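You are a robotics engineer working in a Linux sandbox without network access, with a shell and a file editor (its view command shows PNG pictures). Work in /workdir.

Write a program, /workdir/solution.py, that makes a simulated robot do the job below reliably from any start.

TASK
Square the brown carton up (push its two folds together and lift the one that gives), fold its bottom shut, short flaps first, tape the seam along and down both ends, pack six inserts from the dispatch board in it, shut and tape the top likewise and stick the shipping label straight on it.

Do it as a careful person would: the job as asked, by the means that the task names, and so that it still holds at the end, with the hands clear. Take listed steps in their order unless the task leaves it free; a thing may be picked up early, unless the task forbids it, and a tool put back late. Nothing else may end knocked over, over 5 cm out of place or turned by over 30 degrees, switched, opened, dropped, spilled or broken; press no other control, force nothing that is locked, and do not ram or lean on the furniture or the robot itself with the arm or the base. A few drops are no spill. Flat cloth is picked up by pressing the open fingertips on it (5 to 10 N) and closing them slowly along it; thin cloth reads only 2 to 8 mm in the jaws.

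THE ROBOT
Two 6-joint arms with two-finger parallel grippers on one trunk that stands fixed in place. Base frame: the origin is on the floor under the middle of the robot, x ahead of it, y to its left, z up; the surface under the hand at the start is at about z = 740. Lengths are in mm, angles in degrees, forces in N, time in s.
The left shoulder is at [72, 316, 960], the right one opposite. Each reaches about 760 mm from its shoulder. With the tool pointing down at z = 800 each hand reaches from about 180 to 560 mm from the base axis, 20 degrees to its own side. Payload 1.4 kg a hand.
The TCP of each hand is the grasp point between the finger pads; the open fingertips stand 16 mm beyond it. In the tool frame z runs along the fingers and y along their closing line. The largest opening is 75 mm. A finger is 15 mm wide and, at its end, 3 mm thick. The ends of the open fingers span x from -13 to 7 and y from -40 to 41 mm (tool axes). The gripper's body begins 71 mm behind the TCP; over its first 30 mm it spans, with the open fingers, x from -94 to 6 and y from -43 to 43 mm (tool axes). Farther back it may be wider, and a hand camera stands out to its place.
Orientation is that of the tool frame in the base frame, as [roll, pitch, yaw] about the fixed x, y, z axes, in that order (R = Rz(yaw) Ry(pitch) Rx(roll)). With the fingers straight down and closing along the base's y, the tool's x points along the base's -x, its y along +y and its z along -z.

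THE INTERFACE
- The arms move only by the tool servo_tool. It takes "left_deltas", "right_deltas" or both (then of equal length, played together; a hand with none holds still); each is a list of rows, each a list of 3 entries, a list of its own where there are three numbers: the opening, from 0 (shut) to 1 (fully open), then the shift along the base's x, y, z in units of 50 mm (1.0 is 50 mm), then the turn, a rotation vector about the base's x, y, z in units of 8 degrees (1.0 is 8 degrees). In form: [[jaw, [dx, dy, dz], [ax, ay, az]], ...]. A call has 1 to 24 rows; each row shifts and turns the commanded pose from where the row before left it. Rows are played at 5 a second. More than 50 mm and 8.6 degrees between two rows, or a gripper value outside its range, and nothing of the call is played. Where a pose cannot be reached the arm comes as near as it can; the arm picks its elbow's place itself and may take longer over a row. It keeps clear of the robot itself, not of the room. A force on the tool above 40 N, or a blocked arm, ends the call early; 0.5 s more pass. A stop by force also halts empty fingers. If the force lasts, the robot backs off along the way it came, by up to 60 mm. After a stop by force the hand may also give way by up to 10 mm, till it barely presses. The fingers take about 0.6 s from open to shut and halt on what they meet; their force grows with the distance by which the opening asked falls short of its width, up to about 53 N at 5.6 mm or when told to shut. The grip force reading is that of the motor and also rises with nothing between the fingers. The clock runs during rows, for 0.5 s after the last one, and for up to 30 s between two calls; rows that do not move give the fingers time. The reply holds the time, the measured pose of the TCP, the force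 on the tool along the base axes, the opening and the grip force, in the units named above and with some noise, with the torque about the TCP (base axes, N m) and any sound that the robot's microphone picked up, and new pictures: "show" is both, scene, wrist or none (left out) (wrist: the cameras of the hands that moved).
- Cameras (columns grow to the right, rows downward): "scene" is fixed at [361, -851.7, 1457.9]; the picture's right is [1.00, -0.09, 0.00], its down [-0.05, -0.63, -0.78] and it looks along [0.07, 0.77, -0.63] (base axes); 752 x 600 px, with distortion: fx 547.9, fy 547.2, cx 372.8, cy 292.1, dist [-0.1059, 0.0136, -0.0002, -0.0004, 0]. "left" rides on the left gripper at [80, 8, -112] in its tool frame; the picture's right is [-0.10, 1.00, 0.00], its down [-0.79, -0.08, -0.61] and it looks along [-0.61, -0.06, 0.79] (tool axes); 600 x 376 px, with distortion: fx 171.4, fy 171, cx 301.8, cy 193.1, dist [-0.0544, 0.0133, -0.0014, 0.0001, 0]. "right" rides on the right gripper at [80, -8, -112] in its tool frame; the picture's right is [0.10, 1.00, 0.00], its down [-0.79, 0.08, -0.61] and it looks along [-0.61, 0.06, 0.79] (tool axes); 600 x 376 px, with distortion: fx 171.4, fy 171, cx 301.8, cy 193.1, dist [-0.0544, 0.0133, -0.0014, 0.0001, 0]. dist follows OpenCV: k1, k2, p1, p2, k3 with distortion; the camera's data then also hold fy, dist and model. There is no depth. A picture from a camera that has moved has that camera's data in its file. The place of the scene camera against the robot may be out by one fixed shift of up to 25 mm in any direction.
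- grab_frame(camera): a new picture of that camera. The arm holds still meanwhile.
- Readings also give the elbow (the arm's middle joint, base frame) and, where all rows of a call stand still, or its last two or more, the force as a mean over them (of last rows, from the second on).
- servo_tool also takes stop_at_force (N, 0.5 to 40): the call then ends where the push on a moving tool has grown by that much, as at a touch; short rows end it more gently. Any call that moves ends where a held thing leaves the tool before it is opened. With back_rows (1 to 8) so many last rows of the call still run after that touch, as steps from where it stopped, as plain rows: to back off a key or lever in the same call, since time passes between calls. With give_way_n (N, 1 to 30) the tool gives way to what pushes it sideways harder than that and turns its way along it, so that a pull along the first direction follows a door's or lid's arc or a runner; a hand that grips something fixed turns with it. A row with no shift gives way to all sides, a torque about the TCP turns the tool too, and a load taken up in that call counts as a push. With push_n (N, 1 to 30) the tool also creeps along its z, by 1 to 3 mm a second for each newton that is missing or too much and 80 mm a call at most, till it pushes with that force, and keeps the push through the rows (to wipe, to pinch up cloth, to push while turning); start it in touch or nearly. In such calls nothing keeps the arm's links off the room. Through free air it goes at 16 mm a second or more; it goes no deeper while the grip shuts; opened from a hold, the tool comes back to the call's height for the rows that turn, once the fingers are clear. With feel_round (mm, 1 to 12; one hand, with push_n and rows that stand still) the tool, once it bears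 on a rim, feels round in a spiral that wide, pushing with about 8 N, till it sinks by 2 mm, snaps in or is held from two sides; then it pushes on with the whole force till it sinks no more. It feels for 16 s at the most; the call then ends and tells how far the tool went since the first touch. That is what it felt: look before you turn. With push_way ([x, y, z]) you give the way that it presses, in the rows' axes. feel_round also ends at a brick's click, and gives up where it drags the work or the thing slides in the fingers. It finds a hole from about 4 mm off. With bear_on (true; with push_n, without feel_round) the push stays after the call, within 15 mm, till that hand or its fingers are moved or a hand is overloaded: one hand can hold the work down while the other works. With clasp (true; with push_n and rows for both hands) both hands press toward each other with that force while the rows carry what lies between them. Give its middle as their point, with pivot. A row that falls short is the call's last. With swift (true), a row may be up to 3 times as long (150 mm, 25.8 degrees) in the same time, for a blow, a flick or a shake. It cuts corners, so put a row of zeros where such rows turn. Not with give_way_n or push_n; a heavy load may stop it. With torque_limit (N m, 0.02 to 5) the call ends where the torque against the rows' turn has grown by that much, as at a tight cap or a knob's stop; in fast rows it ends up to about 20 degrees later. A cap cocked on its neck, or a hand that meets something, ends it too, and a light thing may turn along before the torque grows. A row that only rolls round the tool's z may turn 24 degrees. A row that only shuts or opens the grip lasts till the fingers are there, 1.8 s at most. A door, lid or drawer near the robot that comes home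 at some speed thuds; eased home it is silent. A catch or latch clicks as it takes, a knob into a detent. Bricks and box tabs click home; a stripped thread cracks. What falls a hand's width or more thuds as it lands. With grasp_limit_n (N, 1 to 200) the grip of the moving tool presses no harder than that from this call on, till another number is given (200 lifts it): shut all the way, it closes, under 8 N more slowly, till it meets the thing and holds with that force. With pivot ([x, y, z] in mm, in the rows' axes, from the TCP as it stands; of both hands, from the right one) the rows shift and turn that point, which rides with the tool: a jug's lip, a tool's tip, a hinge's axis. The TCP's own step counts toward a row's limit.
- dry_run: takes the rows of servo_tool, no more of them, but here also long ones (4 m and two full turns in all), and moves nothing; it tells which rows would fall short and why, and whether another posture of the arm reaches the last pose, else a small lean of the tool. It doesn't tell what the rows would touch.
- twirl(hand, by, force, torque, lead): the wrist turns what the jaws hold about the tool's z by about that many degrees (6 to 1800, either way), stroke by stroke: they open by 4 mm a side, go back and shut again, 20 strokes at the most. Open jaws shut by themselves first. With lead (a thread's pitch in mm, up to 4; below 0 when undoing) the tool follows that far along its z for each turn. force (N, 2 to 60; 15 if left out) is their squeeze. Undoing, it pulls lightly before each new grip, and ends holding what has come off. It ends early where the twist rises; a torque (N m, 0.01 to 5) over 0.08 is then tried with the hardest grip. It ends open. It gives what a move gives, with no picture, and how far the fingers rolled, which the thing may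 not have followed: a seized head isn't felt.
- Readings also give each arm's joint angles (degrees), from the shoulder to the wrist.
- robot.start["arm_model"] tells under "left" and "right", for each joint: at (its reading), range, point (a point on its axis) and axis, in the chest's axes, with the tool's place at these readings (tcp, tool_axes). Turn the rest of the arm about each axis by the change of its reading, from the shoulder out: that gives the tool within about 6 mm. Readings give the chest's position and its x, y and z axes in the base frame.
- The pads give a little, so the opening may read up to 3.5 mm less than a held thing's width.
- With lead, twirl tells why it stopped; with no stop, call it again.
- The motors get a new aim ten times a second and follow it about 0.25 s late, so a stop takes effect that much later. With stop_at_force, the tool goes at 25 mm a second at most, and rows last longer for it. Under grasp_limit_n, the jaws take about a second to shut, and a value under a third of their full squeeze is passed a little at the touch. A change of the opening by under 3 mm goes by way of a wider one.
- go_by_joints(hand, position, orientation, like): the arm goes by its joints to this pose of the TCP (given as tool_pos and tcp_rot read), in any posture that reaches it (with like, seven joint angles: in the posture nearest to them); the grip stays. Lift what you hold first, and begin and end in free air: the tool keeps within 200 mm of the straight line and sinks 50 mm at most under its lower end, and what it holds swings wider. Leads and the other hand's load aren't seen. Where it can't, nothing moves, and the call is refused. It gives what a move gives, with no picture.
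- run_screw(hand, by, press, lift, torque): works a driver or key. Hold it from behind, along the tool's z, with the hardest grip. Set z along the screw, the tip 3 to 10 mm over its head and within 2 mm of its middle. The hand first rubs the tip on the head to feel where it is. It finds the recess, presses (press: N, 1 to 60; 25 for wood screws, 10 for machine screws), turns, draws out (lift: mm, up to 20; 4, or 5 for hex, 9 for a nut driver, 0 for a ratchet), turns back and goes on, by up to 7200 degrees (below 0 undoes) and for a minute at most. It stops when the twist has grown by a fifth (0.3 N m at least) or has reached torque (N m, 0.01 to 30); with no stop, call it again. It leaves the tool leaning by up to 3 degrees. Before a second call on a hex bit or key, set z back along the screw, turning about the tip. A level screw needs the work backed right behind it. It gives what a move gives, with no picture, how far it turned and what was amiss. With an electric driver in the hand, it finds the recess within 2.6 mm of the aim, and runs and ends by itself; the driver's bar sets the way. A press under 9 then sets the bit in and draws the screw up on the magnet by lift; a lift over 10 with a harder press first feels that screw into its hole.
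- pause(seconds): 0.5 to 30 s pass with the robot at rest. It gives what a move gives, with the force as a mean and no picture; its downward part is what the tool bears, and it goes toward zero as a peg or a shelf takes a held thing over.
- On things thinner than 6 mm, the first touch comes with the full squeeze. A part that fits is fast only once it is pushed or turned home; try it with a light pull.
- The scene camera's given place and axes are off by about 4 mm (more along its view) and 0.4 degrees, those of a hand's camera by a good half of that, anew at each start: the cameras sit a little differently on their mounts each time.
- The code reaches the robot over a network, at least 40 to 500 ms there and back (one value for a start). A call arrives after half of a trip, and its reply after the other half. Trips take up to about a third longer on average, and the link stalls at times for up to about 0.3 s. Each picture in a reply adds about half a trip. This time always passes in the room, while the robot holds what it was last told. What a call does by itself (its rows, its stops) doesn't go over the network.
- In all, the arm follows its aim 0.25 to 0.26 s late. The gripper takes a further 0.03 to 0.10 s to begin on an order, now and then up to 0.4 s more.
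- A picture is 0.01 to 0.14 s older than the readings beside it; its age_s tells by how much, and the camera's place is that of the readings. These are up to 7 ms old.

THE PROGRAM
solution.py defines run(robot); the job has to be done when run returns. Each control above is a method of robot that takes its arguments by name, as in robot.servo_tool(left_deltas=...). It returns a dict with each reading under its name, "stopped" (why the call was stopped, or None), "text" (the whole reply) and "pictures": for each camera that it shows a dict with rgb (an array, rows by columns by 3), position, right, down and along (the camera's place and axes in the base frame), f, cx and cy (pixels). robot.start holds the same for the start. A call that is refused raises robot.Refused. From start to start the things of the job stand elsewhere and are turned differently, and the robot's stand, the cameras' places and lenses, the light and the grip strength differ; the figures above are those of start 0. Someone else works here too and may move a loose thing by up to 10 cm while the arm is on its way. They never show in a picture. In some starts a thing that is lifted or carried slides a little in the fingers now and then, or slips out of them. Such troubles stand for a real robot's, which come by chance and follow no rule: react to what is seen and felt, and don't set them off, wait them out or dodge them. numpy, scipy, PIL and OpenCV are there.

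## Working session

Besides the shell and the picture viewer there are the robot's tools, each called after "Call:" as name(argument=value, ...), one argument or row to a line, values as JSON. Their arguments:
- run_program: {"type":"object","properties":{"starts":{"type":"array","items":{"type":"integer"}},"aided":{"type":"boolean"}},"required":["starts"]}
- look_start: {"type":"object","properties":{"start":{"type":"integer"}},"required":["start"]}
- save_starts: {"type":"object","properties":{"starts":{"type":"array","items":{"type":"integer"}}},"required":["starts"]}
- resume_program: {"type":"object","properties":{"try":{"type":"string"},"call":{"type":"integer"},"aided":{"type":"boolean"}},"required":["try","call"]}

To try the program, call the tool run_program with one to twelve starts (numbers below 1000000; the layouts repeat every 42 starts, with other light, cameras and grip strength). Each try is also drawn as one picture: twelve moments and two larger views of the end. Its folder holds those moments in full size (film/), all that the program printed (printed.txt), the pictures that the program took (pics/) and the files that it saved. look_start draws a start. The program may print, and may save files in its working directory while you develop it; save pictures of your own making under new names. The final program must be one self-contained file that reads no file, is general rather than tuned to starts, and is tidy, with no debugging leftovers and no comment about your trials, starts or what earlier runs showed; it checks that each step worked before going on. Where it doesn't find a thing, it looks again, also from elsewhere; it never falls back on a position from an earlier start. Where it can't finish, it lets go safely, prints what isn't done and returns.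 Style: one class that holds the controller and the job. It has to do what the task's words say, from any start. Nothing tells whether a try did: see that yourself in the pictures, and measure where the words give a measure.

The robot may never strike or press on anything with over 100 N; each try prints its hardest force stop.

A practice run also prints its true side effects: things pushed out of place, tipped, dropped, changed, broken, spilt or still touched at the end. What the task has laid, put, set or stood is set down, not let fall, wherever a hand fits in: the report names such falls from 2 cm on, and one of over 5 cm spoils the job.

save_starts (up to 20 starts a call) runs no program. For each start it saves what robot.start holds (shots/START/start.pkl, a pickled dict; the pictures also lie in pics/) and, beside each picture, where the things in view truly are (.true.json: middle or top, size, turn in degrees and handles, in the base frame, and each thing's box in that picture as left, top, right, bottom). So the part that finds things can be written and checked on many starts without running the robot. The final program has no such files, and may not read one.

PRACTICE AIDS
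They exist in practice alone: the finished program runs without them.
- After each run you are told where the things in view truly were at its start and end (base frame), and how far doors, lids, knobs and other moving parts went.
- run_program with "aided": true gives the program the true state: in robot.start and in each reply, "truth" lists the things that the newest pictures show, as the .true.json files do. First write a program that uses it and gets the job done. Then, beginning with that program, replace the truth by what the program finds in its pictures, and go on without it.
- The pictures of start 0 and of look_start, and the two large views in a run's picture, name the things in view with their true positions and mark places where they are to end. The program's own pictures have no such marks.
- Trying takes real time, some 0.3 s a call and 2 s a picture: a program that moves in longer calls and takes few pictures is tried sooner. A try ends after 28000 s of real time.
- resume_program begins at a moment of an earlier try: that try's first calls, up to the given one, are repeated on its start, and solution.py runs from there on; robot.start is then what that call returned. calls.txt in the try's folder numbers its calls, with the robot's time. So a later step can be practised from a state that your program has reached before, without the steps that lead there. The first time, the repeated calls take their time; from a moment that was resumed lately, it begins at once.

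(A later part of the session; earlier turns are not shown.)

Call:
run_program(
  starts=[211,216,219,221,224,226,229,231,233,235,238,241],
  aided=false,
)

```text
start 211: the program ran to its end; ended at 1566 s after 850 calls; force stops 0; side effects: none; picture: runs/073_start211/film.png
truly, at the start (base frame, mm): insert middle [629.0, 220.0, 765.0], turned -101.0 degrees; brown carton inside top [466.0, 28.0, 828.0], turned -92.0 degrees; insert middle [445.0, 341.0, 765.0], turned -101.0 degrees; insert middle [645.0, 300.0, 765.0], turned -103.0 degrees; insert middle [529.0, 240.0, 765.0], turned -100.0 degrees; insert middle [429.0, 261.0, 765.0], turned -104.0 degrees; insert middle [545.0, 320.0, 765.0], turned -102.0 degrees; shipping label middle [532.0, -476.0, 823.0], turned -87.0 degrees; brown carton front bottom flap middle [417.0, 30.0, 742.0], turned to 0.0 degrees (shut 90.0, open 0.0); brown carton back bottom flap middle [410.0, -139.0, 752.0], turned to 0.0 degrees (shut 90.0, open 0.0); brown carton left bottom flap middle [422.0, 65.0, 749.0], turned to 0.0 degrees (shut 90.0, open 0.0); brown carton right bottom flap middle [412.0, -175.0, 745.0], turned to -0.0 degrees (shut 90.0, open 0.0); brown carton back wall middle [504.0, -143.0, 752.0], turned to 178.0 degrees (shut 90.0, open 0.0); brown carton left wall middle [512.0, 62.0, 749.0], turned to 2.0 degrees (shut 90.0, open 0.0); dispatch board middle [533.0, 281.0, 744.0], turned -102.0 degrees; brown carton right wall middle [502.0, -179.0, 745.0], turned to 2.0 degrees (shut 90.0, open 0.0)
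truly, at the end (base frame, mm): brown carton middle [523.0, 14.0, 792.0], turned -51.0 degrees; shipping label middle [426.0, -60.0, 845.0], turned 40.0 degrees; taping board middle [488.0, -411.0, 744.0], turned -87.0 degrees; blue tape gun middle [478.0, -342.0, 777.0], turned 6.0 degrees; label feeder middle [562.0, -477.0, 785.0], turned -86.0 degrees; dispatch board middle [533.0, 281.0, 744.0], turned -102.0 degrees; brown carton back wall middle [393.0, -101.0, 792.0], turned to 92.3 degrees (shut 90.0, open 0.0)
truly, parts that move: brown carton front bottom flap turns from 90 (shut) to 0 (open) degrees: 0 at the start, -3.6 to 90.3 on the way, 90 at the end; brown carton back bottom flap turns from 90 (shut) to 0 (open) degrees: 0 at the start, 0 to 90.3 on the way, 90 at the end; brown carton left bottom flap turns from 90 (shut) to 0 (open) degrees: 0 at the start, 0 to 162.2 on the way, 89.7 at the end; brown carton right bottom flap turns from 90 (shut) to 0 (open) degrees: -0 at the start, -0 to 159.2 on the way, 89.7 at the end; brown carton back wall turns from 90 (shut) to 0 (open) degrees: 178 at the start, 45 to 178 on the way, 92.3 at the end; brown carton left wall turns from 90 (shut) to 0 (open) degrees: 2 at the start, 2 to 135 on the way, 87.7 at the end; brown carton right wall turns from 90 (shut) to 0 (open) degrees: 2 at the start, 2 to 135 on the way, 87.7 at the end; brown carton back top flap turns from 90 (shut) to 0 (open) degrees: 0 at the start, -11.7 to 90.3 on the way, 89.8 at the end

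start 216: the program ran to its end; ended at 1596 s after 832 calls; force stops 0; side effects: none; picture: runs/073_start216/film.png
truly, at the start (base frame, mm): insert middle [524.0, 230.0, 765.0], turned 83.0 degrees; brown carton inside top [489.0, 3.0, 828.0], turned -122.0 degrees; insert middle [635.0, 300.0, 765.0], turned 81.0 degrees; insert middle [534.0, 311.0, 765.0], turned 85.0 degrees; insert middle [423.0, 241.0, 765.0], turned 82.0 degrees; insert middle [626.0, 218.0, 765.0], turned 84.0 degrees; insert middle [432.0, 323.0, 765.0], turned 84.0 degrees; shipping label middle [579.0, -540.0, 823.0], turned -85.0 degrees; brown carton back bottom flap middle [358.0, -116.0, 752.0], turned to 0.0 degrees (shut 90.0, open 0.0); brown carton right bottom flap middle [343.0, -148.0, 745.0], turned to -0.0 degrees (shut 90.0, open 0.0); brown carton back wall middle [438.0, -165.0, 752.0], turned to 178.0 degrees (shut 90.0, open 0.0); brown carton right wall middle [420.0, -195.0, 745.0], turned to 2.0 degrees (shut 90.0, open 0.0); brown carton front bottom flap middle [447.0, 28.0, 742.0], turned to 0.0 degrees (shut 90.0, open 0.0); dispatch board middle [533.0, 270.0, 744.0], turned 83.0 degrees; brown carton left bottom flap middle [469.0, 56.0, 749.0], turned to 0.0 degrees (shut 90.0, open 0.0); brown carton left wall middle [546.0, 9.0, 749.0], turned to 2.0 degrees (shut 90.0, open 0.0)
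truly, at the end (base frame, mm): brown carton middle [524.0, 23.0, 792.0], turned -47.0 degrees; shipping label middle [427.0, -57.0, 845.0], turned 43.0 degrees; blue tape gun middle [522.0, -405.0, 777.0], turned 8.0 degrees; taping board middle [532.0, -477.0, 744.0], turned -84.0 degrees; label feeder middle [609.0, -539.0, 785.0], turned -84.0 degrees; dispatch board middle [533.0, 270.0, 744.0], turned 83.0 degrees; brown carton back wall middle [402.0, -100.0, 792.0], turned to 92.3 degrees (shut 90.0, open 0.0)
truly, parts that move: brown carton back bottom flap turns from 90 (shut) to 0 (open) degrees: 0 at the start, -0.8 to 90.3 on the way, 90 at the end; brown carton right bottom flap turns from 90 (shut) to 0 (open) degrees: -0 at the start, -0 to 168 on the way, 89.7 at the end; brown carton back wall turns from 90 (shut) to 0 (open) degrees: 178 at the start, 45 to 178 on the way, 92.3 at the end; brown carton right wall turns from 90 (shut) to 0 (open) degrees: 2 at the start, 2 to 135 on the way, 87.7 at the end; brown carton front bottom flap turns from 90 (shut) to 0 (open) degrees: 0 at the start, -3.2 to 90.3 on the way, 90 at the end; brown carton left bottom flap turns from 90 (shut) to 0 (open) degrees: 0 at the start, 0 to 152.6 on the way, 89.7 at the end; brown carton left wall turns from 90 (shut) to 0 (open) degrees: 2 at the start, 2 to 135 on the way, 87.7 at the end; brown carton right top flap turns from 90 (shut) to 0 (open) degrees: -0 at the start, -0 to 131.4 on the way, 89.8 at the end

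start 219: the program ran to its end; ended at 1873 s after 964 calls; force stops 1, the hardest at 40 N; side effects: none; picture: runs/073_start219/film.png
truly, at the start (base frame, mm): brown carton middle [411.0, 61.0, 742.0], turned -85.0 degrees; insert middle [417.0, 281.0, 765.0], turned 82.0 degrees; brown carton inside top [367.0, 57.0, 828.0], turned -85.0 degrees; insert middle [428.0, 362.0, 765.0], turned 84.0 degrees; insert middle [327.0, 376.0, 765.0], turned 83.0 degrees; insert middle [518.0, 266.0, 765.0], turned 83.0 degrees; insert middle [316.0, 295.0, 765.0], turned 81.0 degrees; insert middle [529.0, 347.0, 765.0], turned 80.0 degrees; shipping label middle [448.0, -477.0, 823.0], turned -95.0 degrees; brown carton front bottom flap middle [318.0, 52.0, 742.0], turned to 0.0 degrees (shut 90.0, open 0.0); brown carton left bottom flap middle [319.0, 87.0, 749.0], turned to 0.0 degrees (shut 90.0, open 0.0); brown carton back bottom flap middle [333.0, -117.0, 752.0], turned to 0.0 degrees (shut 90.0, open 0.0); dispatch board middle [426.0, 321.0, 744.0], turned 82.0 degrees; brown carton left wall middle [408.0, 95.0, 749.0], turned to 2.0 degrees (shut 90.0, open 0.0); brown carton back wall middle [426.0, -109.0, 752.0], turned to 178.0 degrees (shut 90.0, open 0.0); brown carton front top flap middle [505.0, 69.0, 742.0], turned to 0.0 degrees (shut 90.0, open 0.0)
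truly, at the end (base frame, mm): brown carton middle [517.0, 30.0, 792.0], turned -49.0 degrees; shipping label middle [423.0, -54.0, 846.0], turned 41.0 degrees; label feeder middle [481.0, -483.0, 785.0], turned -95.0 degrees; taping board middle [415.0, -407.0, 744.0], turned -95.0 degrees; blue tape gun middle [411.0, -341.0, 777.0], turned -3.0 degrees; dispatch board middle [426.0, 321.0, 744.0], turned 82.0 degrees; brown carton back wall middle [390.0, -88.0, 792.0], turned to 92.1 degrees (shut 90.0, open 0.0)
truly, parts that move: brown carton front bottom flap turns from 90 (shut) to 0 (open) degrees: 0 at the start, -5 to 90.3 on the way, 90 at the end; brown carton left bottom flap turns from 90 (shut) to 0 (open) degrees: 0 at the start, 0 to 161 on the way, 89.7 at the end; brown carton back bottom flap turns from 90 (shut) to 0 (open) degrees: 0 at the start, 0 to 90.3 on the way, 90 at the end; brown carton left wall turns from 90 (shut) to 0 (open) degrees: 2 at the start, 2 to 135 on the way, 87.9 at the end; brown carton back wall turns from 90 (shut) to 0 (open) degrees: 178 at the start, 45 to 178 on the way, 92.1 at the end; brown carton front top flap turns from 90 (shut) to 0 (open) degrees: 0 at the start, -6.2 to 90.3 on the way, 90.1 at the end; brown carton left top flap turns from 90 (shut) to 0 (open) degrees: 0 at the start, -2.1 to 131.4 on the way, 89.8 at the end; brown carton back top flap turns from 90 (shut) to 0 (open) degrees: 0 at the start, -12 to 90.3 on the way, 89.6 at the end

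start 221: the program ran to its end; ended at 1784 s after 870 calls; force stops 0; side effects: none; picture: runs/073_start221/film.png
truly, at the start (base frame, mm): insert middle [391.0, 349.0, 765.0], turned 14.0 degrees; brown carton inside top [462.0, 36.0, 828.0], turned -97.0 degrees; insert middle [496.0, 271.0, 765.0], turned 12.0 degrees; insert middle [416.0, 251.0, 765.0], turned 15.0 degrees; insert middle [470.0, 370.0, 765.0], turned 16.0 degrees; insert middle [366.0, 448.0, 765.0], turned 13.0 degrees; insert middle [445.0, 469.0, 765.0], turned 15.0 degrees; shipping label middle [542.0, -486.0, 823.0], turned -85.0 degrees; brown carton back bottom flap middle [393.0, -127.0, 752.0], turned to 0.0 degrees (shut 90.0, open 0.0); brown carton front bottom flap middle [414.0, 42.0, 742.0], turned to 0.0 degrees (shut 90.0, open 0.0); brown carton left bottom flap middle [422.0, 76.0, 749.0], turned to 0.0 degrees (shut 90.0, open 0.0); brown carton right bottom flap middle [393.0, -162.0, 745.0], turned to -0.0 degrees (shut 90.0, open 0.0); dispatch board middle [432.0, 356.0, 744.0], turned 14.0 degrees; brown carton back wall middle [486.0, -138.0, 752.0], turned to 178.0 degrees (shut 90.0, open 0.0); brown carton left wall middle [511.0, 65.0, 749.0], turned to 2.0 degrees (shut 90.0, open 0.0); brown carton right wall middle [482.0, -174.0, 745.0], turned to 2.0 degrees (shut 90.0, open 0.0)
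truly, at the end (base frame, mm): brown carton middle [528.0, 11.0, 792.0], turned -54.0 degrees; shipping label middle [429.0, -55.0, 846.0], turned 36.0 degrees; dispatch board middle [432.0, 356.0, 744.0], turned 14.0 degrees; taping board middle [493.0, -422.0, 744.0], turned -85.0 degrees; blue tape gun middle [495.0, -349.0, 777.0], turned 7.0 degrees; label feeder middle [570.0, -485.0, 785.0], turned -85.0 degrees
truly, parts that move: brown carton back bottom flap turns from 90 (shut) to 0 (open) degrees: 0 at the start, -2.9 to 90.3 on the way, 90 at the end; brown carton front bottom flap turns from 90 (shut) to 0 (open) degrees: 0 at the start, -3.2 to 90.3 on the way, 90 at the end; brown carton left bottom flap turns from 90 (shut) to 0 (open) degrees: 0 at the start, 0 to 161.5 on the way, 89.7 at the end; brown carton right bottom flap turns from 90 (shut) to 0 (open) degrees: -0 at the start, -0 to 161.5 on the way, 89.7 at the end; brown carton back wall turns from 90 (shut) to 0 (open) degrees: 178 at the start, 45 to 178 on the way, 92.2 at the end; brown carton left wall turns from 90 (shut) to 0 (open) degrees: 2 at the start, 2 to 135 on the way, 87.8 at the end; brown carton right wall turns from 90 (shut) to 0 (open) degrees: 2 at the start, 2 to 135 on the way, 87.8 at the end; brown carton back top flap turns from 90 (shut) to 0 (open) degrees: 0 at the start, -11.5 to 90.3 on the way, 89.6 at the end

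start 224: the program ran to its end; ended at 1663 s after 866 calls; force stops 0; side effects: none; picture: runs/073_start224/film.png
truly, at the start (base frame, mm): brown carton middle [436.0, 67.0, 742.0], turned -93.0 degrees; insert middle [535.0, 371.0, 765.0], turned -35.0 degrees; brown carton inside top [391.0, 70.0, 828.0], turned -93.0 degrees; insert middle [597.0, 452.0, 765.0], turned -36.0 degrees; insert middle [532.0, 502.0, 765.0], turned -38.0 degrees; insert middle [408.0, 340.0, 765.0], turned -36.0 degrees; insert middle [473.0, 290.0, 765.0], turned -39.0 degrees; insert middle [470.0, 421.0, 765.0], turned -37.0 degrees; shipping label middle [464.0, -436.0, 823.0], turned -93.0 degrees; brown carton front bottom flap middle [342.0, 73.0, 742.0], turned to 0.0 degrees (shut 90.0, open 0.0); brown carton back bottom flap middle [332.0, -97.0, 752.0], turned to 0.0 degrees (shut 90.0, open 0.0); brown carton left bottom flap middle [348.0, 108.0, 749.0], turned to 0.0 degrees (shut 90.0, open 0.0); brown carton back wall middle [426.0, -102.0, 752.0], turned to 178.0 degrees (shut 90.0, open 0.0); brown carton left wall middle [438.0, 102.0, 749.0], turned to 2.0 degrees (shut 90.0, open 0.0); dispatch board middle [500.0, 393.0, 744.0], turned -37.0 degrees; brown carton front top flap middle [530.0, 62.0, 742.0], turned to 0.0 degrees (shut 90.0, open 0.0)
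truly, at the end (base frame, mm): brown carton middle [515.0, 20.0, 792.0], turned -49.0 degrees; shipping label middle [419.0, -53.0, 845.0], turned 41.0 degrees; label feeder middle [495.0, -440.0, 785.0], turned -92.0 degrees; taping board middle [427.0, -367.0, 744.0], turned -92.0 degrees; dispatch board middle [500.0, 393.0, 744.0], turned -37.0 degrees; blue tape gun middle [433.0, -296.0, 777.0], turned -1.0 degrees; brown carton back wall middle [388.0, -98.0, 792.0], turned to 92.3 degrees (shut 90.0, open 0.0)
truly, parts that move: brown carton front bottom flap turns from 90 (shut) to 0 (open) degrees: 0 at the start, -4.7 to 90.3 on the way, 90 at the end; brown carton back bottom flap turns from 90 (shut) to 0 (open) degrees: 0 at the start, 0 to 90.3 on the way, 90 at the end; brown carton left bottom flap turns from 90 (shut) to 0 (open) degrees: 0 at the start, 0 to 163.3 on the way, 89.7 at the end; brown carton back wall turns from 90 (shut) to 0 (open) degrees: 178 at the start, 45 to 178 on the way, 92.3 at the end; brown carton left wall turns from 90 (shut) to 0 (open) degrees: 2 at the start, 2 to 135 on the way, 87.7 at the end; brown carton front top flap turns from 90 (shut) to 0 (open) degrees: 0 at the start, -1.8 to 90.3 on the way, 90.1 at the end; brown carton left top flap turns from 90 (shut) to 0 (open) degrees: 0 at the start, 0 to 131.4 on the way, 89.8 at the end; brown carton back top flap turns from 90 (shut) to 0 (open) degrees: 0 at the start, -11.5 to 90.3 on the way, 89.7 at the end

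start 226: the program ran to its end; ended at 1636 s after 868 calls; force stops 0; side effects: none; picture: runs/073_start226/film.png
truly, at the start (base frame, mm): brown carton middle [416.0, 28.0, 742.0], turned -89.0 degrees; insert middle [487.0, 419.0, 765.0], turned -65.0 degrees; brown carton inside top [372.0, 28.0, 828.0], turned -89.0 degrees; insert middle [523.0, 346.0, 765.0], turned -63.0 degrees; insert middle [396.0, 375.0, 765.0], turned -64.0 degrees; insert middle [432.0, 301.0, 765.0], turned -62.0 degrees; insert middle [304.0, 330.0, 765.0], turned -63.0 degrees; insert middle [340.0, 256.0, 765.0], turned -66.0 degrees; shipping label middle [428.0, -478.0, 823.0], turned -91.0 degrees; brown carton front bottom flap middle [322.0, 27.0, 742.0], turned to 0.0 degrees (shut 90.0, open 0.0); brown carton left bottom flap middle [326.0, 62.0, 749.0], turned to 0.0 degrees (shut 90.0, open 0.0); brown carton back bottom flap middle [325.0, -143.0, 752.0], turned to 0.0 degrees (shut 90.0, open 0.0); brown carton left wall middle [416.0, 64.0, 749.0], turned to 2.0 degrees (shut 90.0, open 0.0); brown carton right bottom flap middle [330.0, -178.0, 745.0], turned to -0.0 degrees (shut 90.0, open 0.0); dispatch board middle [410.0, 336.0, 744.0], turned -64.0 degrees; brown carton back wall middle [419.0, -141.0, 752.0], turned to 178.0 degrees (shut 90.0, open 0.0)
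truly, at the end (base frame, mm): brown carton middle [526.0, 23.0, 792.0], turned -51.0 degrees; shipping label middle [429.0, -60.0, 845.0], turned 38.0 degrees; label feeder middle [459.0, -480.0, 785.0], turned -91.0 degrees; taping board middle [389.0, -409.0, 744.0], turned -91.0 degrees; blue tape gun middle [385.0, -339.0, 777.0], turned 1.0 degrees; dispatch board middle [410.0, 336.0, 744.0], turned -64.0 degrees; brown carton back wall middle [395.0, -92.0, 792.0], turned to 92.3 degrees (shut 90.0, open 0.0); brown carton back top flap middle [429.0, -65.0, 843.0], turned to 89.8 degrees (shut 90.0, open 0.0); brown carton right top flap middle [509.0, -96.0, 839.0], turned to 89.8 degrees (shut 90.0, open 0.0)
truly, parts that move: brown carton front bottom flap turns from 90 (shut) to 0 (open) degrees: 0 at the start, -4.6 to 90.3 on the way, 90 at the end; brown carton left bottom flap turns from 90 (shut) to 0 (open) degrees: 0 at the start, 0 to 160.6 on the way, 89.7 at the end; brown carton back bottom flap turns from 90 (shut) to 0 (open) degrees: 0 at the start, -1.7 to 90.3 on the way, 90 at the end; brown carton left wall turns from 90 (shut) to 0 (open) degrees: 2 at the start, 2 to 135 on the way, 87.7 at the end; brown carton right bottom flap turns from 90 (shut) to 0 (open) degrees: -0 at the start, -0 to 162.6 on the way, 89.7 at the end; brown carton back wall turns from 90 (shut) to 0 (open) degrees: 178 at the start, 45 to 178 on the way, 92.3 at the end; brown carton left top flap turns from 90 (shut) to 0 (open) degrees: 0 at the start, 0 to 131.4 on the way, 89.8 at the end; brown carton back top flap turns from 90 (shut) to 0 (open) degrees: 0 at the start, -11.9 to 90.3 on the way, 89.8 at the end

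start 229: the program ran to its end; ended at 1684 s after 905 calls; force stops 0; side effects: none; picture: runs/073_start229/film.png
truly, at the start (base frame, mm): brown carton middle [485.0, -54.0, 742.0], turned -66.0 degrees; insert middle [519.0, 279.0, 765.0], turned 79.0 degrees; brown carton inside top [444.0, -72.0, 828.0], turned -66.0 degrees; insert middle [402.0, 221.0, 765.0], turned 76.0 degrees; insert middle [601.0, 176.0, 765.0], turned 78.0 degrees; insert middle [619.0, 256.0, 765.0], turned 75.0 degrees; insert middle [501.0, 199.0, 765.0], turned 77.0 degrees; insert middle [420.0, 301.0, 765.0], turned 78.0 degrees; shipping label middle [578.0, -588.0, 823.0], turned -92.0 degrees; brown carton left bottom flap middle [388.0, -58.0, 749.0], turned to 0.0 degrees (shut 90.0, open 0.0); brown carton front bottom flap middle [399.0, -92.0, 742.0], turned to 0.0 degrees (shut 90.0, open 0.0); brown carton left wall middle [471.0, -22.0, 749.0], turned to 2.0 degrees (shut 90.0, open 0.0); brown carton back bottom flap middle [468.0, -247.0, 752.0], turned to 0.0 degrees (shut 90.0, open 0.0); brown carton left top flap middle [553.0, 14.0, 749.0], turned to 0.0 degrees (shut 90.0, open 0.0); brown carton front top flap middle [571.0, -16.0, 742.0], turned to 0.0 degrees (shut 90.0, open 0.0); brown carton right bottom flap middle [485.0, -278.0, 745.0], turned to -0.0 degrees (shut 90.0, open 0.0)
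truly, at the end (base frame, mm): brown carton middle [513.0, 15.0, 792.0], turned -51.0 degrees; shipping label middle [487.0, -12.0, 845.0], turned 38.0 degrees; blue tape gun middle [534.0, -448.0, 777.0], turned 0.0 degrees; taping board middle [535.0, -516.0, 744.0], turned -92.0 degrees; dispatch board middle [514.0, 238.0, 744.0], turned 77.0 degrees; label feeder middle [604.0, -589.0, 785.0], turned -92.0 degrees; brown carton back wall middle [383.0, -101.0, 792.0], turned to 92.2 degrees (shut 90.0, open 0.0)
truly, parts that move: brown carton left bottom flap turns from 90 (shut) to 0 (open) degrees: 0 at the start, 0 to 162.6 on the way, 89.7 at the end; brown carton front bottom flap turns from 90 (shut) to 0 (open) degrees: 0 at the start, -2.8 to 90.3 on the way, 90 at the end; brown carton left wall turns from 90 (shut) to 0 (open) degrees: 2 at the start, 2 to 135 on the way, 87.8 at the end; brown carton back bottom flap turns from 90 (shut) to 0 (open) degrees: 0 at the start, 0 to 90.3 on the way, 90 at the end; brown carton left top flap turns from 90 (shut) to 0 (open) degrees: 0 at the start, -2.6 to 131.4 on the way, 90 at the end; brown carton front top flap turns from 90 (shut) to 0 (open) degrees: 0 at the start, -1.6 to 90.3 on the way, 90.3 at the end; brown carton right bottom flap turns from 90 (shut) to 0 (open) degrees: -0 at the start, -0 to 160.3 on the way, 89.7 at the end; brown carton right wall turns from 90 (shut) to 0 (open) degrees: 2 at the start, 2 to 135 on the way, 87.8 at the end

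start 231: the program ran to its end; ended at 1489 s after 802 calls; force stops 0; side effects: none; picture: runs/073_start231/film.png
truly, at the start (base frame, mm): insert middle [332.0, 259.0, 765.0], turned 91.0 degrees; brown carton inside top [428.0, 14.0, 828.0], turned -116.0 degrees; insert middle [532.0, 349.0, 765.0], turned 90.0 degrees; insert middle [433.0, 263.0, 765.0], turned 92.0 degrees; insert middle [535.0, 267.0, 765.0], turned 93.0 degrees; insert middle [328.0, 341.0, 765.0], turned 93.0 degrees; insert middle [430.0, 345.0, 765.0], turned 94.0 degrees; shipping label middle [495.0, -529.0, 823.0], turned -91.0 degrees; brown carton back bottom flap middle [308.0, -117.0, 752.0], turned to 0.0 degrees (shut 90.0, open 0.0); brown carton right bottom flap middle [296.0, -150.0, 745.0], turned to -0.0 degrees (shut 90.0, open 0.0); dispatch board middle [436.0, 304.0, 744.0], turned 92.0 degrees; brown carton front bottom flap middle [383.0, 36.0, 742.0], turned to 0.0 degrees (shut 90.0, open 0.0); brown carton back wall middle [393.0, -158.0, 752.0], turned to 178.0 degrees (shut 90.0, open 0.0); brown carton left bottom flap middle [402.0, 65.0, 749.0], turned to 0.0 degrees (shut 90.0, open 0.0); brown carton right wall middle [377.0, -190.0, 745.0], turned to 2.0 degrees (shut 90.0, open 0.0); brown carton left wall middle [483.0, 26.0, 749.0], turned to 2.0 degrees (shut 90.0, open 0.0)
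truly, at the end (base frame, mm): brown carton middle [530.0, 14.0, 792.0], turned -52.0 degrees; shipping label middle [425.0, -63.0, 845.0], turned 38.0 degrees; blue tape gun middle [445.0, -390.0, 777.0], turned 2.0 degrees; taping board middle [454.0, -461.0, 744.0], turned -90.0 degrees; label feeder middle [524.0, -531.0, 785.0], turned -90.0 degrees; dispatch board middle [436.0, 304.0, 744.0], turned 92.0 degrees
truly, parts that move: brown carton back bottom flap turns from 90 (shut) to 0 (open) degrees: 0 at the start, -1.6 to 90.3 on the way, 90 at the end; brown carton right bottom flap turns from 90 (shut) to 0 (open) degrees: -0 at the start, -0 to 165.2 on the way, 89.7 at the end; brown carton front bottom flap turns from 90 (shut) to 0 (open) degrees: 0 at the start, -4 to 90.3 on the way, 90 at the end; brown carton back wall turns from 90 (shut) to 0 (open) degrees: 178 at the start, 45 to 178 on the way, 92.3 at the end; brown carton left bottom flap turns from 90 (shut) to 0 (open) degrees: 0 at the start, 0 to 158.6 on the way, 89.7 at the end; brown carton right wall turns from 90 (shut) to 0 (open) degrees: 2 at the start, 2 to 135 on the way, 87.7 at the end; brown carton left wall turns from 90 (shut) to 0 (open) degrees: 2 at the start, 2 to 135 on the way, 87.7 at the end; brown carton right top flap turns from 90 (shut) to 0 (open) degrees: -0 at the start, -0 to 131.4 on the way, 89.8 at the end

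start 233: the program ran to its end; ended at 1614 s after 908 calls; force stops 0; side effects: none; picture: runs/073_start233/film.png
truly, at the start (base frame, mm): brown carton middle [458.0, -26.0, 742.0], turned -86.0 degrees; insert middle [512.0, 418.0, 765.0], turned 36.0 degrees; brown carton inside top [414.0, -28.0, 828.0], turned -86.0 degrees; insert middle [444.0, 371.0, 765.0], turned 34.0 degrees; insert middle [627.0, 250.0, 765.0], turned 33.0 degrees; insert middle [502.0, 287.0, 765.0], turned 35.0 degrees; insert middle [560.0, 203.0, 765.0], turned 36.0 degrees; insert middle [569.0, 334.0, 765.0], turned 37.0 degrees; shipping label middle [571.0, -538.0, 823.0], turned -86.0 degrees; brown carton front bottom flap middle [364.0, -32.0, 742.0], turned to 0.0 degrees (shut 90.0, open 0.0); brown carton left bottom flap middle [366.0, 4.0, 749.0], turned to 0.0 degrees (shut 90.0, open 0.0); brown carton back bottom flap middle [375.0, -201.0, 752.0], turned to 0.0 degrees (shut 90.0, open 0.0); brown carton left wall middle [456.0, 9.0, 749.0], turned to 2.0 degrees (shut 90.0, open 0.0); brown carton back wall middle [469.0, -195.0, 752.0], turned to 178.0 degrees (shut 90.0, open 0.0); brown carton front top flap middle [552.0, -20.0, 742.0], turned to 0.0 degrees (shut 90.0, open 0.0); brown carton left top flap middle [546.0, 15.0, 749.0], turned to 0.0 degrees (shut 90.0, open 0.0)
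truly, at the end (base frame, mm): brown carton middle [522.0, 27.0, 792.0], turned -48.0 degrees; shipping label middle [477.0, 17.0, 845.0], turned 42.0 degrees; blue tape gun middle [513.0, -399.0, 777.0], turned 5.0 degrees; taping board middle [525.0, -472.0, 744.0], turned -86.0 degrees; label feeder middle [601.0, -537.0, 785.0], turned -86.0 degrees; dispatch board middle [538.0, 307.0, 744.0], turned 35.0 degrees; brown carton back wall middle [397.0, -94.0, 792.0], turned to 92.2 degrees (shut 90.0, open 0.0)
truly, parts that move: brown carton front bottom flap turns from 90 (shut) to 0 (open) degrees: 0 at the start, -4.6 to 90.3 on the way, 90 at the end; brown carton left bottom flap turns from 90 (shut) to 0 (open) degrees: 0 at the start, 0 to 161.3 on the way, 89.7 at the end; brown carton back bottom flap turns from 90 (shut) to 0 (open) degrees: 0 at the start, -0.2 to 90.3 on the way, 90 at the end; brown carton left wall turns from 90 (shut) to 0 (open) degrees: 2 at the start, 2 to 135 on the way, 87.8 at the end; brown carton back wall turns from 90 (shut) to 0 (open) degrees: 178 at the start, 45 to 178 on the way, 92.2 at the end; brown carton front top flap turns from 90 (shut) to 0 (open) degrees: 0 at the start, -1.7 to 90.3 on the way, 90.2 at the end; brown carton left top flap turns from 90 (shut) to 0 (open) degrees: 0 at the start, 0 to 131.4 on the way, 90 at the end; brown carton right bottom flap turns from 90 (shut) to 0 (open) degrees: -0 at the start, -0 to 161.3 on the way, 89.7 at the end

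start 235: the program ran to its end; ended at 2071 s after 1121 calls; force stops 0; side effects: none; picture: runs/073_start235/film.png
truly, at the start (base frame, mm): brown carton middle [422.0, -2.0, 742.0], turned -76.0 degrees; insert middle [541.0, 459.0, 765.0], turned -52.0 degrees; brown carton inside top [379.0, -13.0, 828.0], turned -76.0 degrees; insert middle [383.0, 331.0, 765.0], turned -50.0 degrees; insert middle [462.0, 395.0, 765.0], turned -51.0 degrees; insert middle [434.0, 267.0, 765.0], turned -53.0 degrees; insert middle [514.0, 332.0, 765.0], turned -49.0 degrees; insert middle [593.0, 396.0, 765.0], turned -50.0 degrees; shipping label middle [597.0, -490.0, 823.0], turned -78.0 degrees; brown carton left bottom flap middle [326.0, 10.0, 749.0], turned to 0.0 degrees (shut 90.0, open 0.0); brown carton front bottom flap middle [331.0, -25.0, 742.0], turned to 0.0 degrees (shut 90.0, open 0.0); brown carton left wall middle [414.0, 32.0, 749.0], turned to 2.0 degrees (shut 90.0, open 0.0); brown carton back bottom flap middle [373.0, -190.0, 752.0], turned to 0.0 degrees (shut 90.0, open 0.0); brown carton left top flap middle [501.0, 54.0, 749.0], turned to 0.0 degrees (shut 90.0, open 0.0); brown carton back wall middle [464.0, -167.0, 752.0], turned to 178.0 degrees (shut 90.0, open 0.0); brown carton front top flap middle [513.0, 21.0, 742.0], turned to 0.0 degrees (shut 90.0, open 0.0)
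truly, at the end (base frame, mm): brown carton middle [515.0, 14.0, 792.0], turned -53.0 degrees; shipping label middle [413.0, -51.0, 846.0], turned 37.0 degrees; dispatch board middle [485.0, 361.0, 744.0], turned -51.0 degrees; taping board middle [539.0, -432.0, 744.0], turned -78.0 degrees; blue tape gun middle [529.0, -358.0, 777.0], turned 13.0 degrees; label feeder middle [623.0, -485.0, 785.0], turned -78.0 degrees; brown carton back wall middle [380.0, -94.0, 792.0], turned to 92.2 degrees (shut 90.0, open 0.0)
truly, parts that move: brown carton left bottom flap turns from 90 (shut) to 0 (open) degrees: 0 at the start, 0 to 163.4 on the way, 89.7 at the end; brown carton front bottom flap turns from 90 (shut) to 0 (open) degrees: 0 at the start, -3.8 to 90.3 on the way, 90 at the end; brown carton left wall turns from 90 (shut) to 0 (open) degrees: 2 at the start, 2 to 135 on the way, 87.8 at the end; brown carton back bottom flap turns from 90 (shut) to 0 (open) degrees: 0 at the start, -1.5 to 90.3 on the way, 90 at the end; brown carton left top flap turns from 90 (shut) to 0 (open) degrees: 0 at the start, 0 to 131.4 on the way, 89.8 at the end; brown carton back wall turns from 90 (shut) to 0 (open) degrees: 178 at the start, 45 to 178 on the way, 92.2 at the end; brown carton front top flap turns from 90 (shut) to 0 (open) degrees: 0 at the start, -1.2 to 90.3 on the way, 90.1 at the end; brown carton back top flap turns from 90 (shut) to 0 (open) degrees: 0 at the start, -13.3 to 90.3 on the way, 90.1 at the end

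start 238: the program ran to its end; ended at 1787 s after 882 calls; force stops 0; side effects: none; picture: runs/073_start238/film.png
truly, at the start (base frame, mm): brown carton middle [436.0, 11.0, 742.0], turned -79.0 degrees; insert middle [421.0, 283.0, 765.0], turned 64.0 degrees; brown carton inside top [392.0, 2.0, 828.0], turned -79.0 degrees; insert middle [512.0, 238.0, 765.0], turned 65.0 degrees; insert middle [329.0, 328.0, 765.0], turned 63.0 degrees; insert middle [457.0, 356.0, 765.0], turned 66.0 degrees; insert middle [366.0, 401.0, 765.0], turned 65.0 degrees; insert middle [549.0, 311.0, 765.0], turned 62.0 degrees; shipping label middle [440.0, -535.0, 823.0], turned -90.0 degrees; brown carton left bottom flap middle [341.0, 28.0, 749.0], turned to 0.0 degrees (shut 90.0, open 0.0); brown carton front bottom flap middle [343.0, -7.0, 742.0], turned to 0.0 degrees (shut 90.0, open 0.0); dispatch board middle [443.0, 318.0, 744.0], turned 64.0 degrees; brown carton left wall middle [429.0, 45.0, 749.0], turned to 2.0 degrees (shut 90.0, open 0.0); brown carton back bottom flap middle [375.0, -174.0, 752.0], turned to 0.0 degrees (shut 90.0, open 0.0); brown carton right bottom flap middle [385.0, -208.0, 745.0], turned to -0.0 degrees (shut 90.0, open 0.0); brown carton back wall middle [467.0, -156.0, 752.0], turned to 178.0 degrees (shut 90.0, open 0.0)
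truly, at the end (base frame, mm): brown carton middle [519.0, 9.0, 792.0], turned -52.0 degrees; shipping label middle [410.0, -70.0, 845.0], turned 39.0 degrees; blue tape gun middle [387.0, -395.0, 777.0], turned 3.0 degrees; taping board middle [400.0, -468.0, 744.0], turned -89.0 degrees; label feeder middle [472.0, -538.0, 785.0], turned -89.0 degrees; dispatch board middle [443.0, 318.0, 744.0], turned 64.0 degrees; brown carton back wall middle [386.0, -104.0, 792.0], turned to 92.3 degrees (shut 90.0, open 0.0)
truly, parts that move: brown carton left bottom flap turns from 90 (shut) to 0 (open) degrees: 0 at the start, 0 to 163.3 on the way, 89.7 at the end; brown carton front bottom flap turns from 90 (shut) to 0 (open) degrees: 0 at the start, -5.1 to 90.3 on the way, 90 at the end; brown carton left wall turns from 90 (shut) to 0 (open) degrees: 2 at the start, 2 to 135 on the way, 87.7 at the end; brown carton back bottom flap turns from 90 (shut) to 0 (open) degrees: 0 at the start, -3.2 to 90.3 on the way, 90 at the end; brown carton right bottom flap turns from 90 (shut) to 0 (open) degrees: -0 at the start, -0 to 160.7 on the way, 89.7 at the end; brown carton back wall turns from 90 (shut) to 0 (open) degrees: 178 at the start, 45 to 178 on the way, 92.3 at the end; brown carton right wall turns from 90 (shut) to 0 (open) degrees: 2 at the start, 2 to 135 on the way, 87.7 at the end; brown carton left top flap turns from 90 (shut) to 0 (open) degrees: 0 at the start, 0 to 131.4 on the way, 89.8 at the end

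start 241: the program ran to its end; ended at 1654 s after 919 calls; force stops 1, the hardest at 40 N; side effects: none; picture: runs/073_start241/film.png
truly, at the start (base frame, mm): brown carton middle [411.0, 27.0, 742.0], turned -87.0 degrees; insert middle [518.0, 224.0, 765.0], turned -99.0 degrees; brown carton inside top [367.0, 24.0, 828.0], turned -87.0 degrees; insert middle [417.0, 242.0, 765.0], turned -98.0 degrees; insert middle [330.0, 340.0, 765.0], turned -99.0 degrees; insert middle [317.0, 259.0, 765.0], turned -102.0 degrees; insert middle [531.0, 305.0, 765.0], turned -101.0 degrees; insert middle [431.0, 322.0, 765.0], turned -100.0 degrees; shipping label middle [421.0, -480.0, 823.0], turned -91.0 degrees; brown carton back bottom flap middle [327.0, -148.0, 752.0], turned to 0.0 degrees (shut 90.0, open 0.0); brown carton front bottom flap middle [318.0, 22.0, 742.0], turned to 0.0 degrees (shut 90.0, open 0.0); brown carton left bottom flap middle [320.0, 57.0, 749.0], turned to 0.0 degrees (shut 90.0, open 0.0); brown carton back wall middle [420.0, -143.0, 752.0], turned to 178.0 degrees (shut 90.0, open 0.0); dispatch board middle [420.0, 283.0, 744.0], turned -100.0 degrees; brown carton left wall middle [409.0, 62.0, 749.0], turned to 2.0 degrees (shut 90.0, open 0.0); brown carton back top flap middle [514.0, -138.0, 752.0], turned to 0.0 degrees (shut 90.0, open 0.0)
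truly, at the end (base frame, mm): brown carton middle [528.0, 36.0, 792.0], turned -50.0 degrees; shipping label middle [427.0, -47.0, 845.0], turned 40.0 degrees; label feeder middle [455.0, -482.0, 785.0], turned -90.0 degrees; taping board middle [384.0, -412.0, 744.0], turned -90.0 degrees; blue tape gun middle [385.0, -343.0, 777.0], turned 3.0 degrees; dispatch board middle [420.0, 283.0, 744.0], turned -100.0 degrees; brown carton back wall middle [400.0, -81.0, 792.0], turned to 92.3 degrees (shut 90.0, open 0.0)
truly, parts that move: brown carton back bottom flap turns from 90 (shut) to 0 (open) degrees: 0 at the start, 0 to 90.3 on the way, 90 at the end; brown carton front bottom flap turns from 90 (shut) to 0 (open) degrees: 0 at the start, -2.9 to 90.3 on the way, 90 at the end; brown carton left bottom flap turns from 90 (shut) to 0 (open) degrees: 0 at the start, 0 to 160.3 on the way, 89.7 at the end; brown carton back wall turns from 90 (shut) to 0 (open) degrees: 178 at the start, 45 to 178 on the way, 92.3 at the end; brown carton left wall turns from 90 (shut) to 0 (open) degrees: 2 at the start, 2 to 135 on the way, 87.7 at the end; brown carton back top flap turns from 90 (shut) to 0 (open) degrees: 0 at the start, -14.1 to 90.3 on the way, 89.9 at the end; brown carton left top flap turns from 90 (shut) to 0 (open) degrees: 0 at the start, 0 to 131.4 on the way, 89.8 at the end; brown carton front top flap turns from 90 (shut) to 0 (open) degrees: 0 at the start, -2.1 to 90.3 on the way, 90.1 at the end
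```

```bash
cd /workdir; cp solution.py dev/solution_073.py; cp -r dev/src dev/src_073; bash dev/sm 073 200 14
```

```text
# 073_start211: 13 done; t=0 120 258 297 539 730 798 1093 1273 1399 1434 1483 1545  real 2542
 found label [ 538.6 -466.7 -86.2] 0.56
FAIL fold its bottom shut fold_shut:1418>fold_long_flap:1320>hold_flap:1589 the carton is not where the hand would hold it
 rips [2. 5.]
 rips [3. 5.]
 choose take and lay the label [-42. 38. 1. 40. 45.] 1.03
 choose press the label [75. 0.] 1.03
 label [ 7. 35.4 0. ] 0.4320637782880965 0.57
# 073_start216: 13 done; t=0 127 275 316 468 663 734 1058 1263 1409 1447 1505 1573  real 2513
 found label [ 580.8 -534.9 -83.9] 0.56
 rips [2. 4.]
 rips [3. 5.]
 choose take and lay the label [-42. 38. 1. 40. 45.] 1.04
 choose press the label [75. 0.] 1.03
 label [11.4 39.6 0. ] -0.002308176796020689 0.59
# 073_start219: 13 done; t=0 127 256 297 471 666 739 1164 1488 1662 1698 1778 1850  real 3166
 found label [ 439.8 -478.7 -95.8] 0.56
 rips [2. 3.]
 [545] ! ['left hand out of reach, approached as far as the arm can: row 2 (row 2: the arm would meet the other arm; short by 6.0 mm and 0.0 degrees)']
FAIL pack the inserts pack:1796>lay_insert:1779>move:2067>move:469>follow:445 the arm fell short of its way
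 rips [3. 5.]
 choose take and lay the label [-32. 45. 1. 40. 45.] 0.87
 [909] ! ['stopped in row 2 (right hand): the force on the tool passed its limit at 40 N (the readings are from after the stop); the commanded pose is now the measured one']
 choose take and lay the label [-32. 45. 1. 40. 45.] 0.8
 choose take and lay the label [-32. 45. 1. 40. 45.] 0.99
 choose press the label [75. 0.] 1.02
 label [ 1.7 41.4 0. ] -0.49078614466074555 0.48
# 073_start221: 13 done; t=0 133 316 393 553 747 818 1209 1419 1571 1614 1676 1759  real 2834
 found label [ 543.1 -468.4 -83.2] 0.6
 rips [2. 5.]
 rips [3. 5.]
 choose take and lay the label [-42. 38. 1. 40. 45.] 1.03
 choose press the label [75. 0.] 1.02
 label [ 6.3 31.3 0. ] 0.002635717353768996 0.54
# 073_start224: 13 done; t=0 126 271 307 518 707 777 1142 1344 1478 1515 1573 1641  real 2637
 found label [ 473.8 -428.8 -92.3] 0.62
 rips [2. 4.]
 rips [3. 5.]
 choose take and lay the label [-42. 45. 1. 40. 45.] 1.02
 choose press the label [75. 0.] 1.03
 label [10.7 33.8 0. ] 0.18040211493985225 0.58
# 073_start226: 13 done; t=0 123 345 385 551 725 794 1123 1321 1447 1488 1548 1615  real 2578
 found label [ 416.9 -486.1 -91. ] 0.49
 rips [3. 5.]
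 rips [3. 4.]
 choose take and lay the label [-20. 38. 1. 40. 52.] 0.77
 choose press the label [65. 0.] 1.02
 label [-1.6 40.2 0. ] -1.3965242167804917 0.59
# 073_start229: 13 done; t=0 123 328 366 528 723 798 1167 1339 1480 1524 1580 1653  real 2697
 found label [ 596.7 -573.8 -89.9] 0.39
 [235] ! ['stopped in row 1 (right hand): the arm was blocked (hand on something outside); the commanded pose is now the measured one']
 [236] ! ['stopped in row 3 (right hand): the arm was blocked (hand on something outside); the commanded pose is now the measured one']
 [237] ! ['stopped in row 3 (right hand): the arm was blocked (hand on something outside); the commanded pose is now the measured one']
FAIL fold its bottom shut fold_shut:1418>fold_long_flap:1332>track:490>move:2067>move:469 the arm was stopped: stopped in row 3 (right hand): the arm was blocked (hand on something outside); the comma
 rips [3. 2.]
 rips [2. 2.]
 choose take and lay the label [-42. 38. 1. 40. 45.] 1.04
 choose press the label [75. 0.] 1.02
 label [ 1.1 -47.9 0. ] -2.0571702479776945 0.5
# 073_start231: 13 done; t=0 121 261 299 440 612 677 986 1179 1305 1341 1401 1467  real 2288
 found label [ 492.2 -515.9 -89.3] 0.63
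 rips [3. 3.]
 rips [2. 2.]
 choose take and lay the label [-42. 38. 1. 40. 45.] 1.03
 choose press the label [75. 0.] 1.03
 label [ 5.1 41.7 0. ] 1.1051556282716888 0.55
# 073_start233: 13 done; t=0 119 275 312 451 695 760 1076 1273 1435 1469 1524 1591  real 2667
 found label [ 563.8 -539.2 -86.8] 0.4
 rips [2. 0.]
 rips [2. 1.]
 rips [2. 0.]
 rips [2. 5.]
 choose take and lay the label [-42. 38. 1. 40. 45.] 1.04
 choose press the label [75. 0.] 1.02
 label [ 25.4 -45.5 0. ] 0.31061992949676664 0.6
# 073_start235: 13 done; t=0 122 266 302 476 687 758 1108 1328 1881 1925 1982 2049  real 3667
 found label [ 599. -483.6 -78.2] 0.4
 [243] ! ['stopped in row 3 (right hand): the held thing left the tool; the commanded pose is now the measured one']
FAIL tape the bottom tape:2015>tape:1687>shift_gun:1531>lay_gun:1502>approach:608 the arm was stopped: stopped in row 3 (right hand): the held thing left the tool; the commanded pose is now the measur
 rips [2. 4.]
FAIL tape the top tape:2015>tape:1690>tack:1650 the long flaps cannot be tacked down
 rips [2. 4.]
 choose take and lay the label [-42. 38. 1. 40. 45.] 1.05
 choose press the label [75. 0.] 1.03
 label [13.4 34.6 0. ] 0.36266695760014045 0.65
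# 073_start238: 13 done; t=0 134 280 319 521 718 793 1169 1388 1591 1631 1694 1764  real 2959
 found label [ 449.3 -527.9 -89.1] 0.56
 rips [3. 4.]
 rips [1. 3.]
 rips [4. 3.]
 choose take and lay the label [-32. 38. 1. 40. 45.] 1.02
 choose press the label [75. 0.] 1.03
 label [ 6.3 49.1 0. ] 0.7486874144249498 0.47
# 073_start241: 13 done; t=0 120 278 316 451 671 738 1140 1341 1473 1509 1569 1633  real 2652
 found label [ 396.7 -488.8 -92.3] 0.6
 [118] ! ['stopped in row 10 (right hand): the force on the tool passed its limit at 40 N (the readings are from after the stop); the commanded pose is now the measured one']
 [271] ! ['stopped in row 5 (right hand): the arm was blocked; the commanded pose is now the measured one']
 [272] ! ['stopped in row 3 (right hand): the arm was blocked; the commanded pose is now the measured one']
 [273] ! ['stopped in row 3 (right hand): the arm was blocked; the commanded pose is now the measured one']
FAIL tape the bottom tape:2015>tape:1690>tack:1647>roll:2000>roll:1600 the arm was stopped: stopped in row 3 (right hand): the arm was blocked; the commanded pose is now the measured one
 [292] ! ['stopped in row 3 (right hand): the arm was blocked; the commanded pose is now the measured one']
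 rips [3. 4.]
 rips [3. 5.]
 choose take and lay the label [-20. 45. 1. 40. 52.] 0.95
 choose press the label [65. 0.] 1.03
 label [ 0.7 43.2 0. ] 0.24482249860599836 0.57
```

```bash
cd /workdir; ls runs | tail -15; bash dev/build; wc dev/job.py; grep -c '# DEBUG' dev/job.py; grep -n '# DEBUG' dev/job.py | head -60
```

```text
072_start141
072_start144
072_start159
073_start211
073_start216
073_start219
073_start221
073_start224
073_start226
073_start229
073_start231
073_start233
073_start235
073_start238
073_start241
  1958  12969 108346 dev/job.py
17
638:        print("   choose", what, option, round(rating, 2))  # DEBUG
938:            print("   found", name, values[:4], round(found, 2))  # DEBUG
978:        print("   look wide", name, posture, values, round(found, 2))  # DEBUG
1002:            print("   look", name, fits[0][0], round(fits[0][1], 2))  # DEBUG
1075:        print("   shove", start, path[-1], gaps[0], gaps[i])  # DEBUG
1122:        print("   most", round(most, 1))  # DEBUG
1138:        print("   span", round(wide), round(span()))  # DEBUG
1141:        print("   span", round(wide), round(span()))  # DEBUG
1298:        print("   choose drag", hand, found[hand][1], round(found[hand][0], 2))  # DEBUG
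1495:        print("   in hand", values, round(found, 2), put(slid(values), ROLLER) - self.point[RIGHT])  # DEBUG
1622:        print("   glance", values, round(found, 2))  # DEBUG
1631:        print("   red", "".join("#" if r else "." for r in red), (10 * contrast).round().astype(int))  # DEBUG
1674:        print("   rips", rips)  # DEBUG
1747:        print("   choose pack", along, across, name, self.insert_hold, round(worth, 2))  # DEBUG
1768:            print("   lower", self.error(LEFT))  # DEBUG
1779:        print("   laid", self.error(LEFT))  # DEBUG
1895:        print("   label", put(inverse(level(carton)), np.r_[values[:2], 0]), values[2] - carton[2], round(found, 2))  # DEBUG
```

```bash
cd /workdir; cat /tmp/walls.py; ls runs/073_*/ | head -40
```

```text
import sys,glob,pickle,re; sys.path.insert(0,'/workdir/dev')
from dv import *
from PIL import Image,ImageDraw
run=sys.argv[1]; rows=[]
for s in sys.argv[2:]:
    d=f'/workdir/runs/{run}_start{s}'; L=open(d+'/log.txt').read()
    ck={m[1]:int(m[2]) for m in re.finditer(r'checkpoint (s\d+) call (\d+)',L)}
    row=[]
    for lo,hi in ((ck['s05'],ck['s06']+25),(ck['s07'],ck['s08']),(ck.get('s09',9999),9999)):
        best={}
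        for f in sorted(glob.glob(d+'/look*.pk')):
            n=int(f[-7:-3])
            if not lo<=n<=hi: continue
            k=pickle.load(open(f,'rb'))
            if k['name']!='carton': continue
            if lo==ck['s05'] and k['posture']!='upright': continue
            C=carton_frame(k['got'],k['posture'])
            for e in (1,-1):
                P=put(C,stack(123.5*e,np.arange(-45,45.1,0.75),np.arange(60,-60,-0.75)[:,None]))
                for v in k['views']:
                    sight=v['pose'][:3,3]-P[80,60]; q=unit(sight)@C[:3,0]*e/np.linalg.norm(sight)*300
                    px=CartonJob.pixels(v,P); q*=CartonJob.sample(v['clear'],px).mean()**3
                    if q>best.get(e,(0.02,))[0]: best[e]=(q,CartonJob.sample(v['rgb'],px))
        for e in (1,-1):
            im=best[e][1] if e in best else np.zeros((160,121,3),np.uint8)
            im=(im*(150/max(im.mean(),1))*0.8).clip(0,255).astype(np.uint8)
            row.append(im)
    im=Image.fromarray(np.hstack(row)); ImageDraw.Draw(im).text((2,2),s,fill=(255,255,0)); rows.append(np.array(im))
if len(rows)%2: rows.append(0*rows[0])
Image.fromarray(np.hstack([np.vstack(rows[::2]),np.vstack(rows[1::2])])).save('/tmp/m.png')
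runs/073_start211/:
calls.txt
fail0226_scene.png
fail0247_scene.png
film
film.png
log.txt
look0060.pk
look0079.pk
look0096.pk
look0109.pk
look0113.pk
look0127.pk
look0131.pk
look0152.pk
look0171.pk
look0189.pk
look0192.pk
look0211.pk
look0215.pk
look0220.pk
look0226.pk
look0235.pk
look0239.pk
look0243.pk
look0247.pk
look0256.pk
look0259.pk
look0272.pk
look0277.pk
look0285.pk
look0376.pk
look0387.pk
look0400.pk
look0404.pk
look0408.pk
look0421.pk
look0439.pk
look0451.pk
look0483.pk
```

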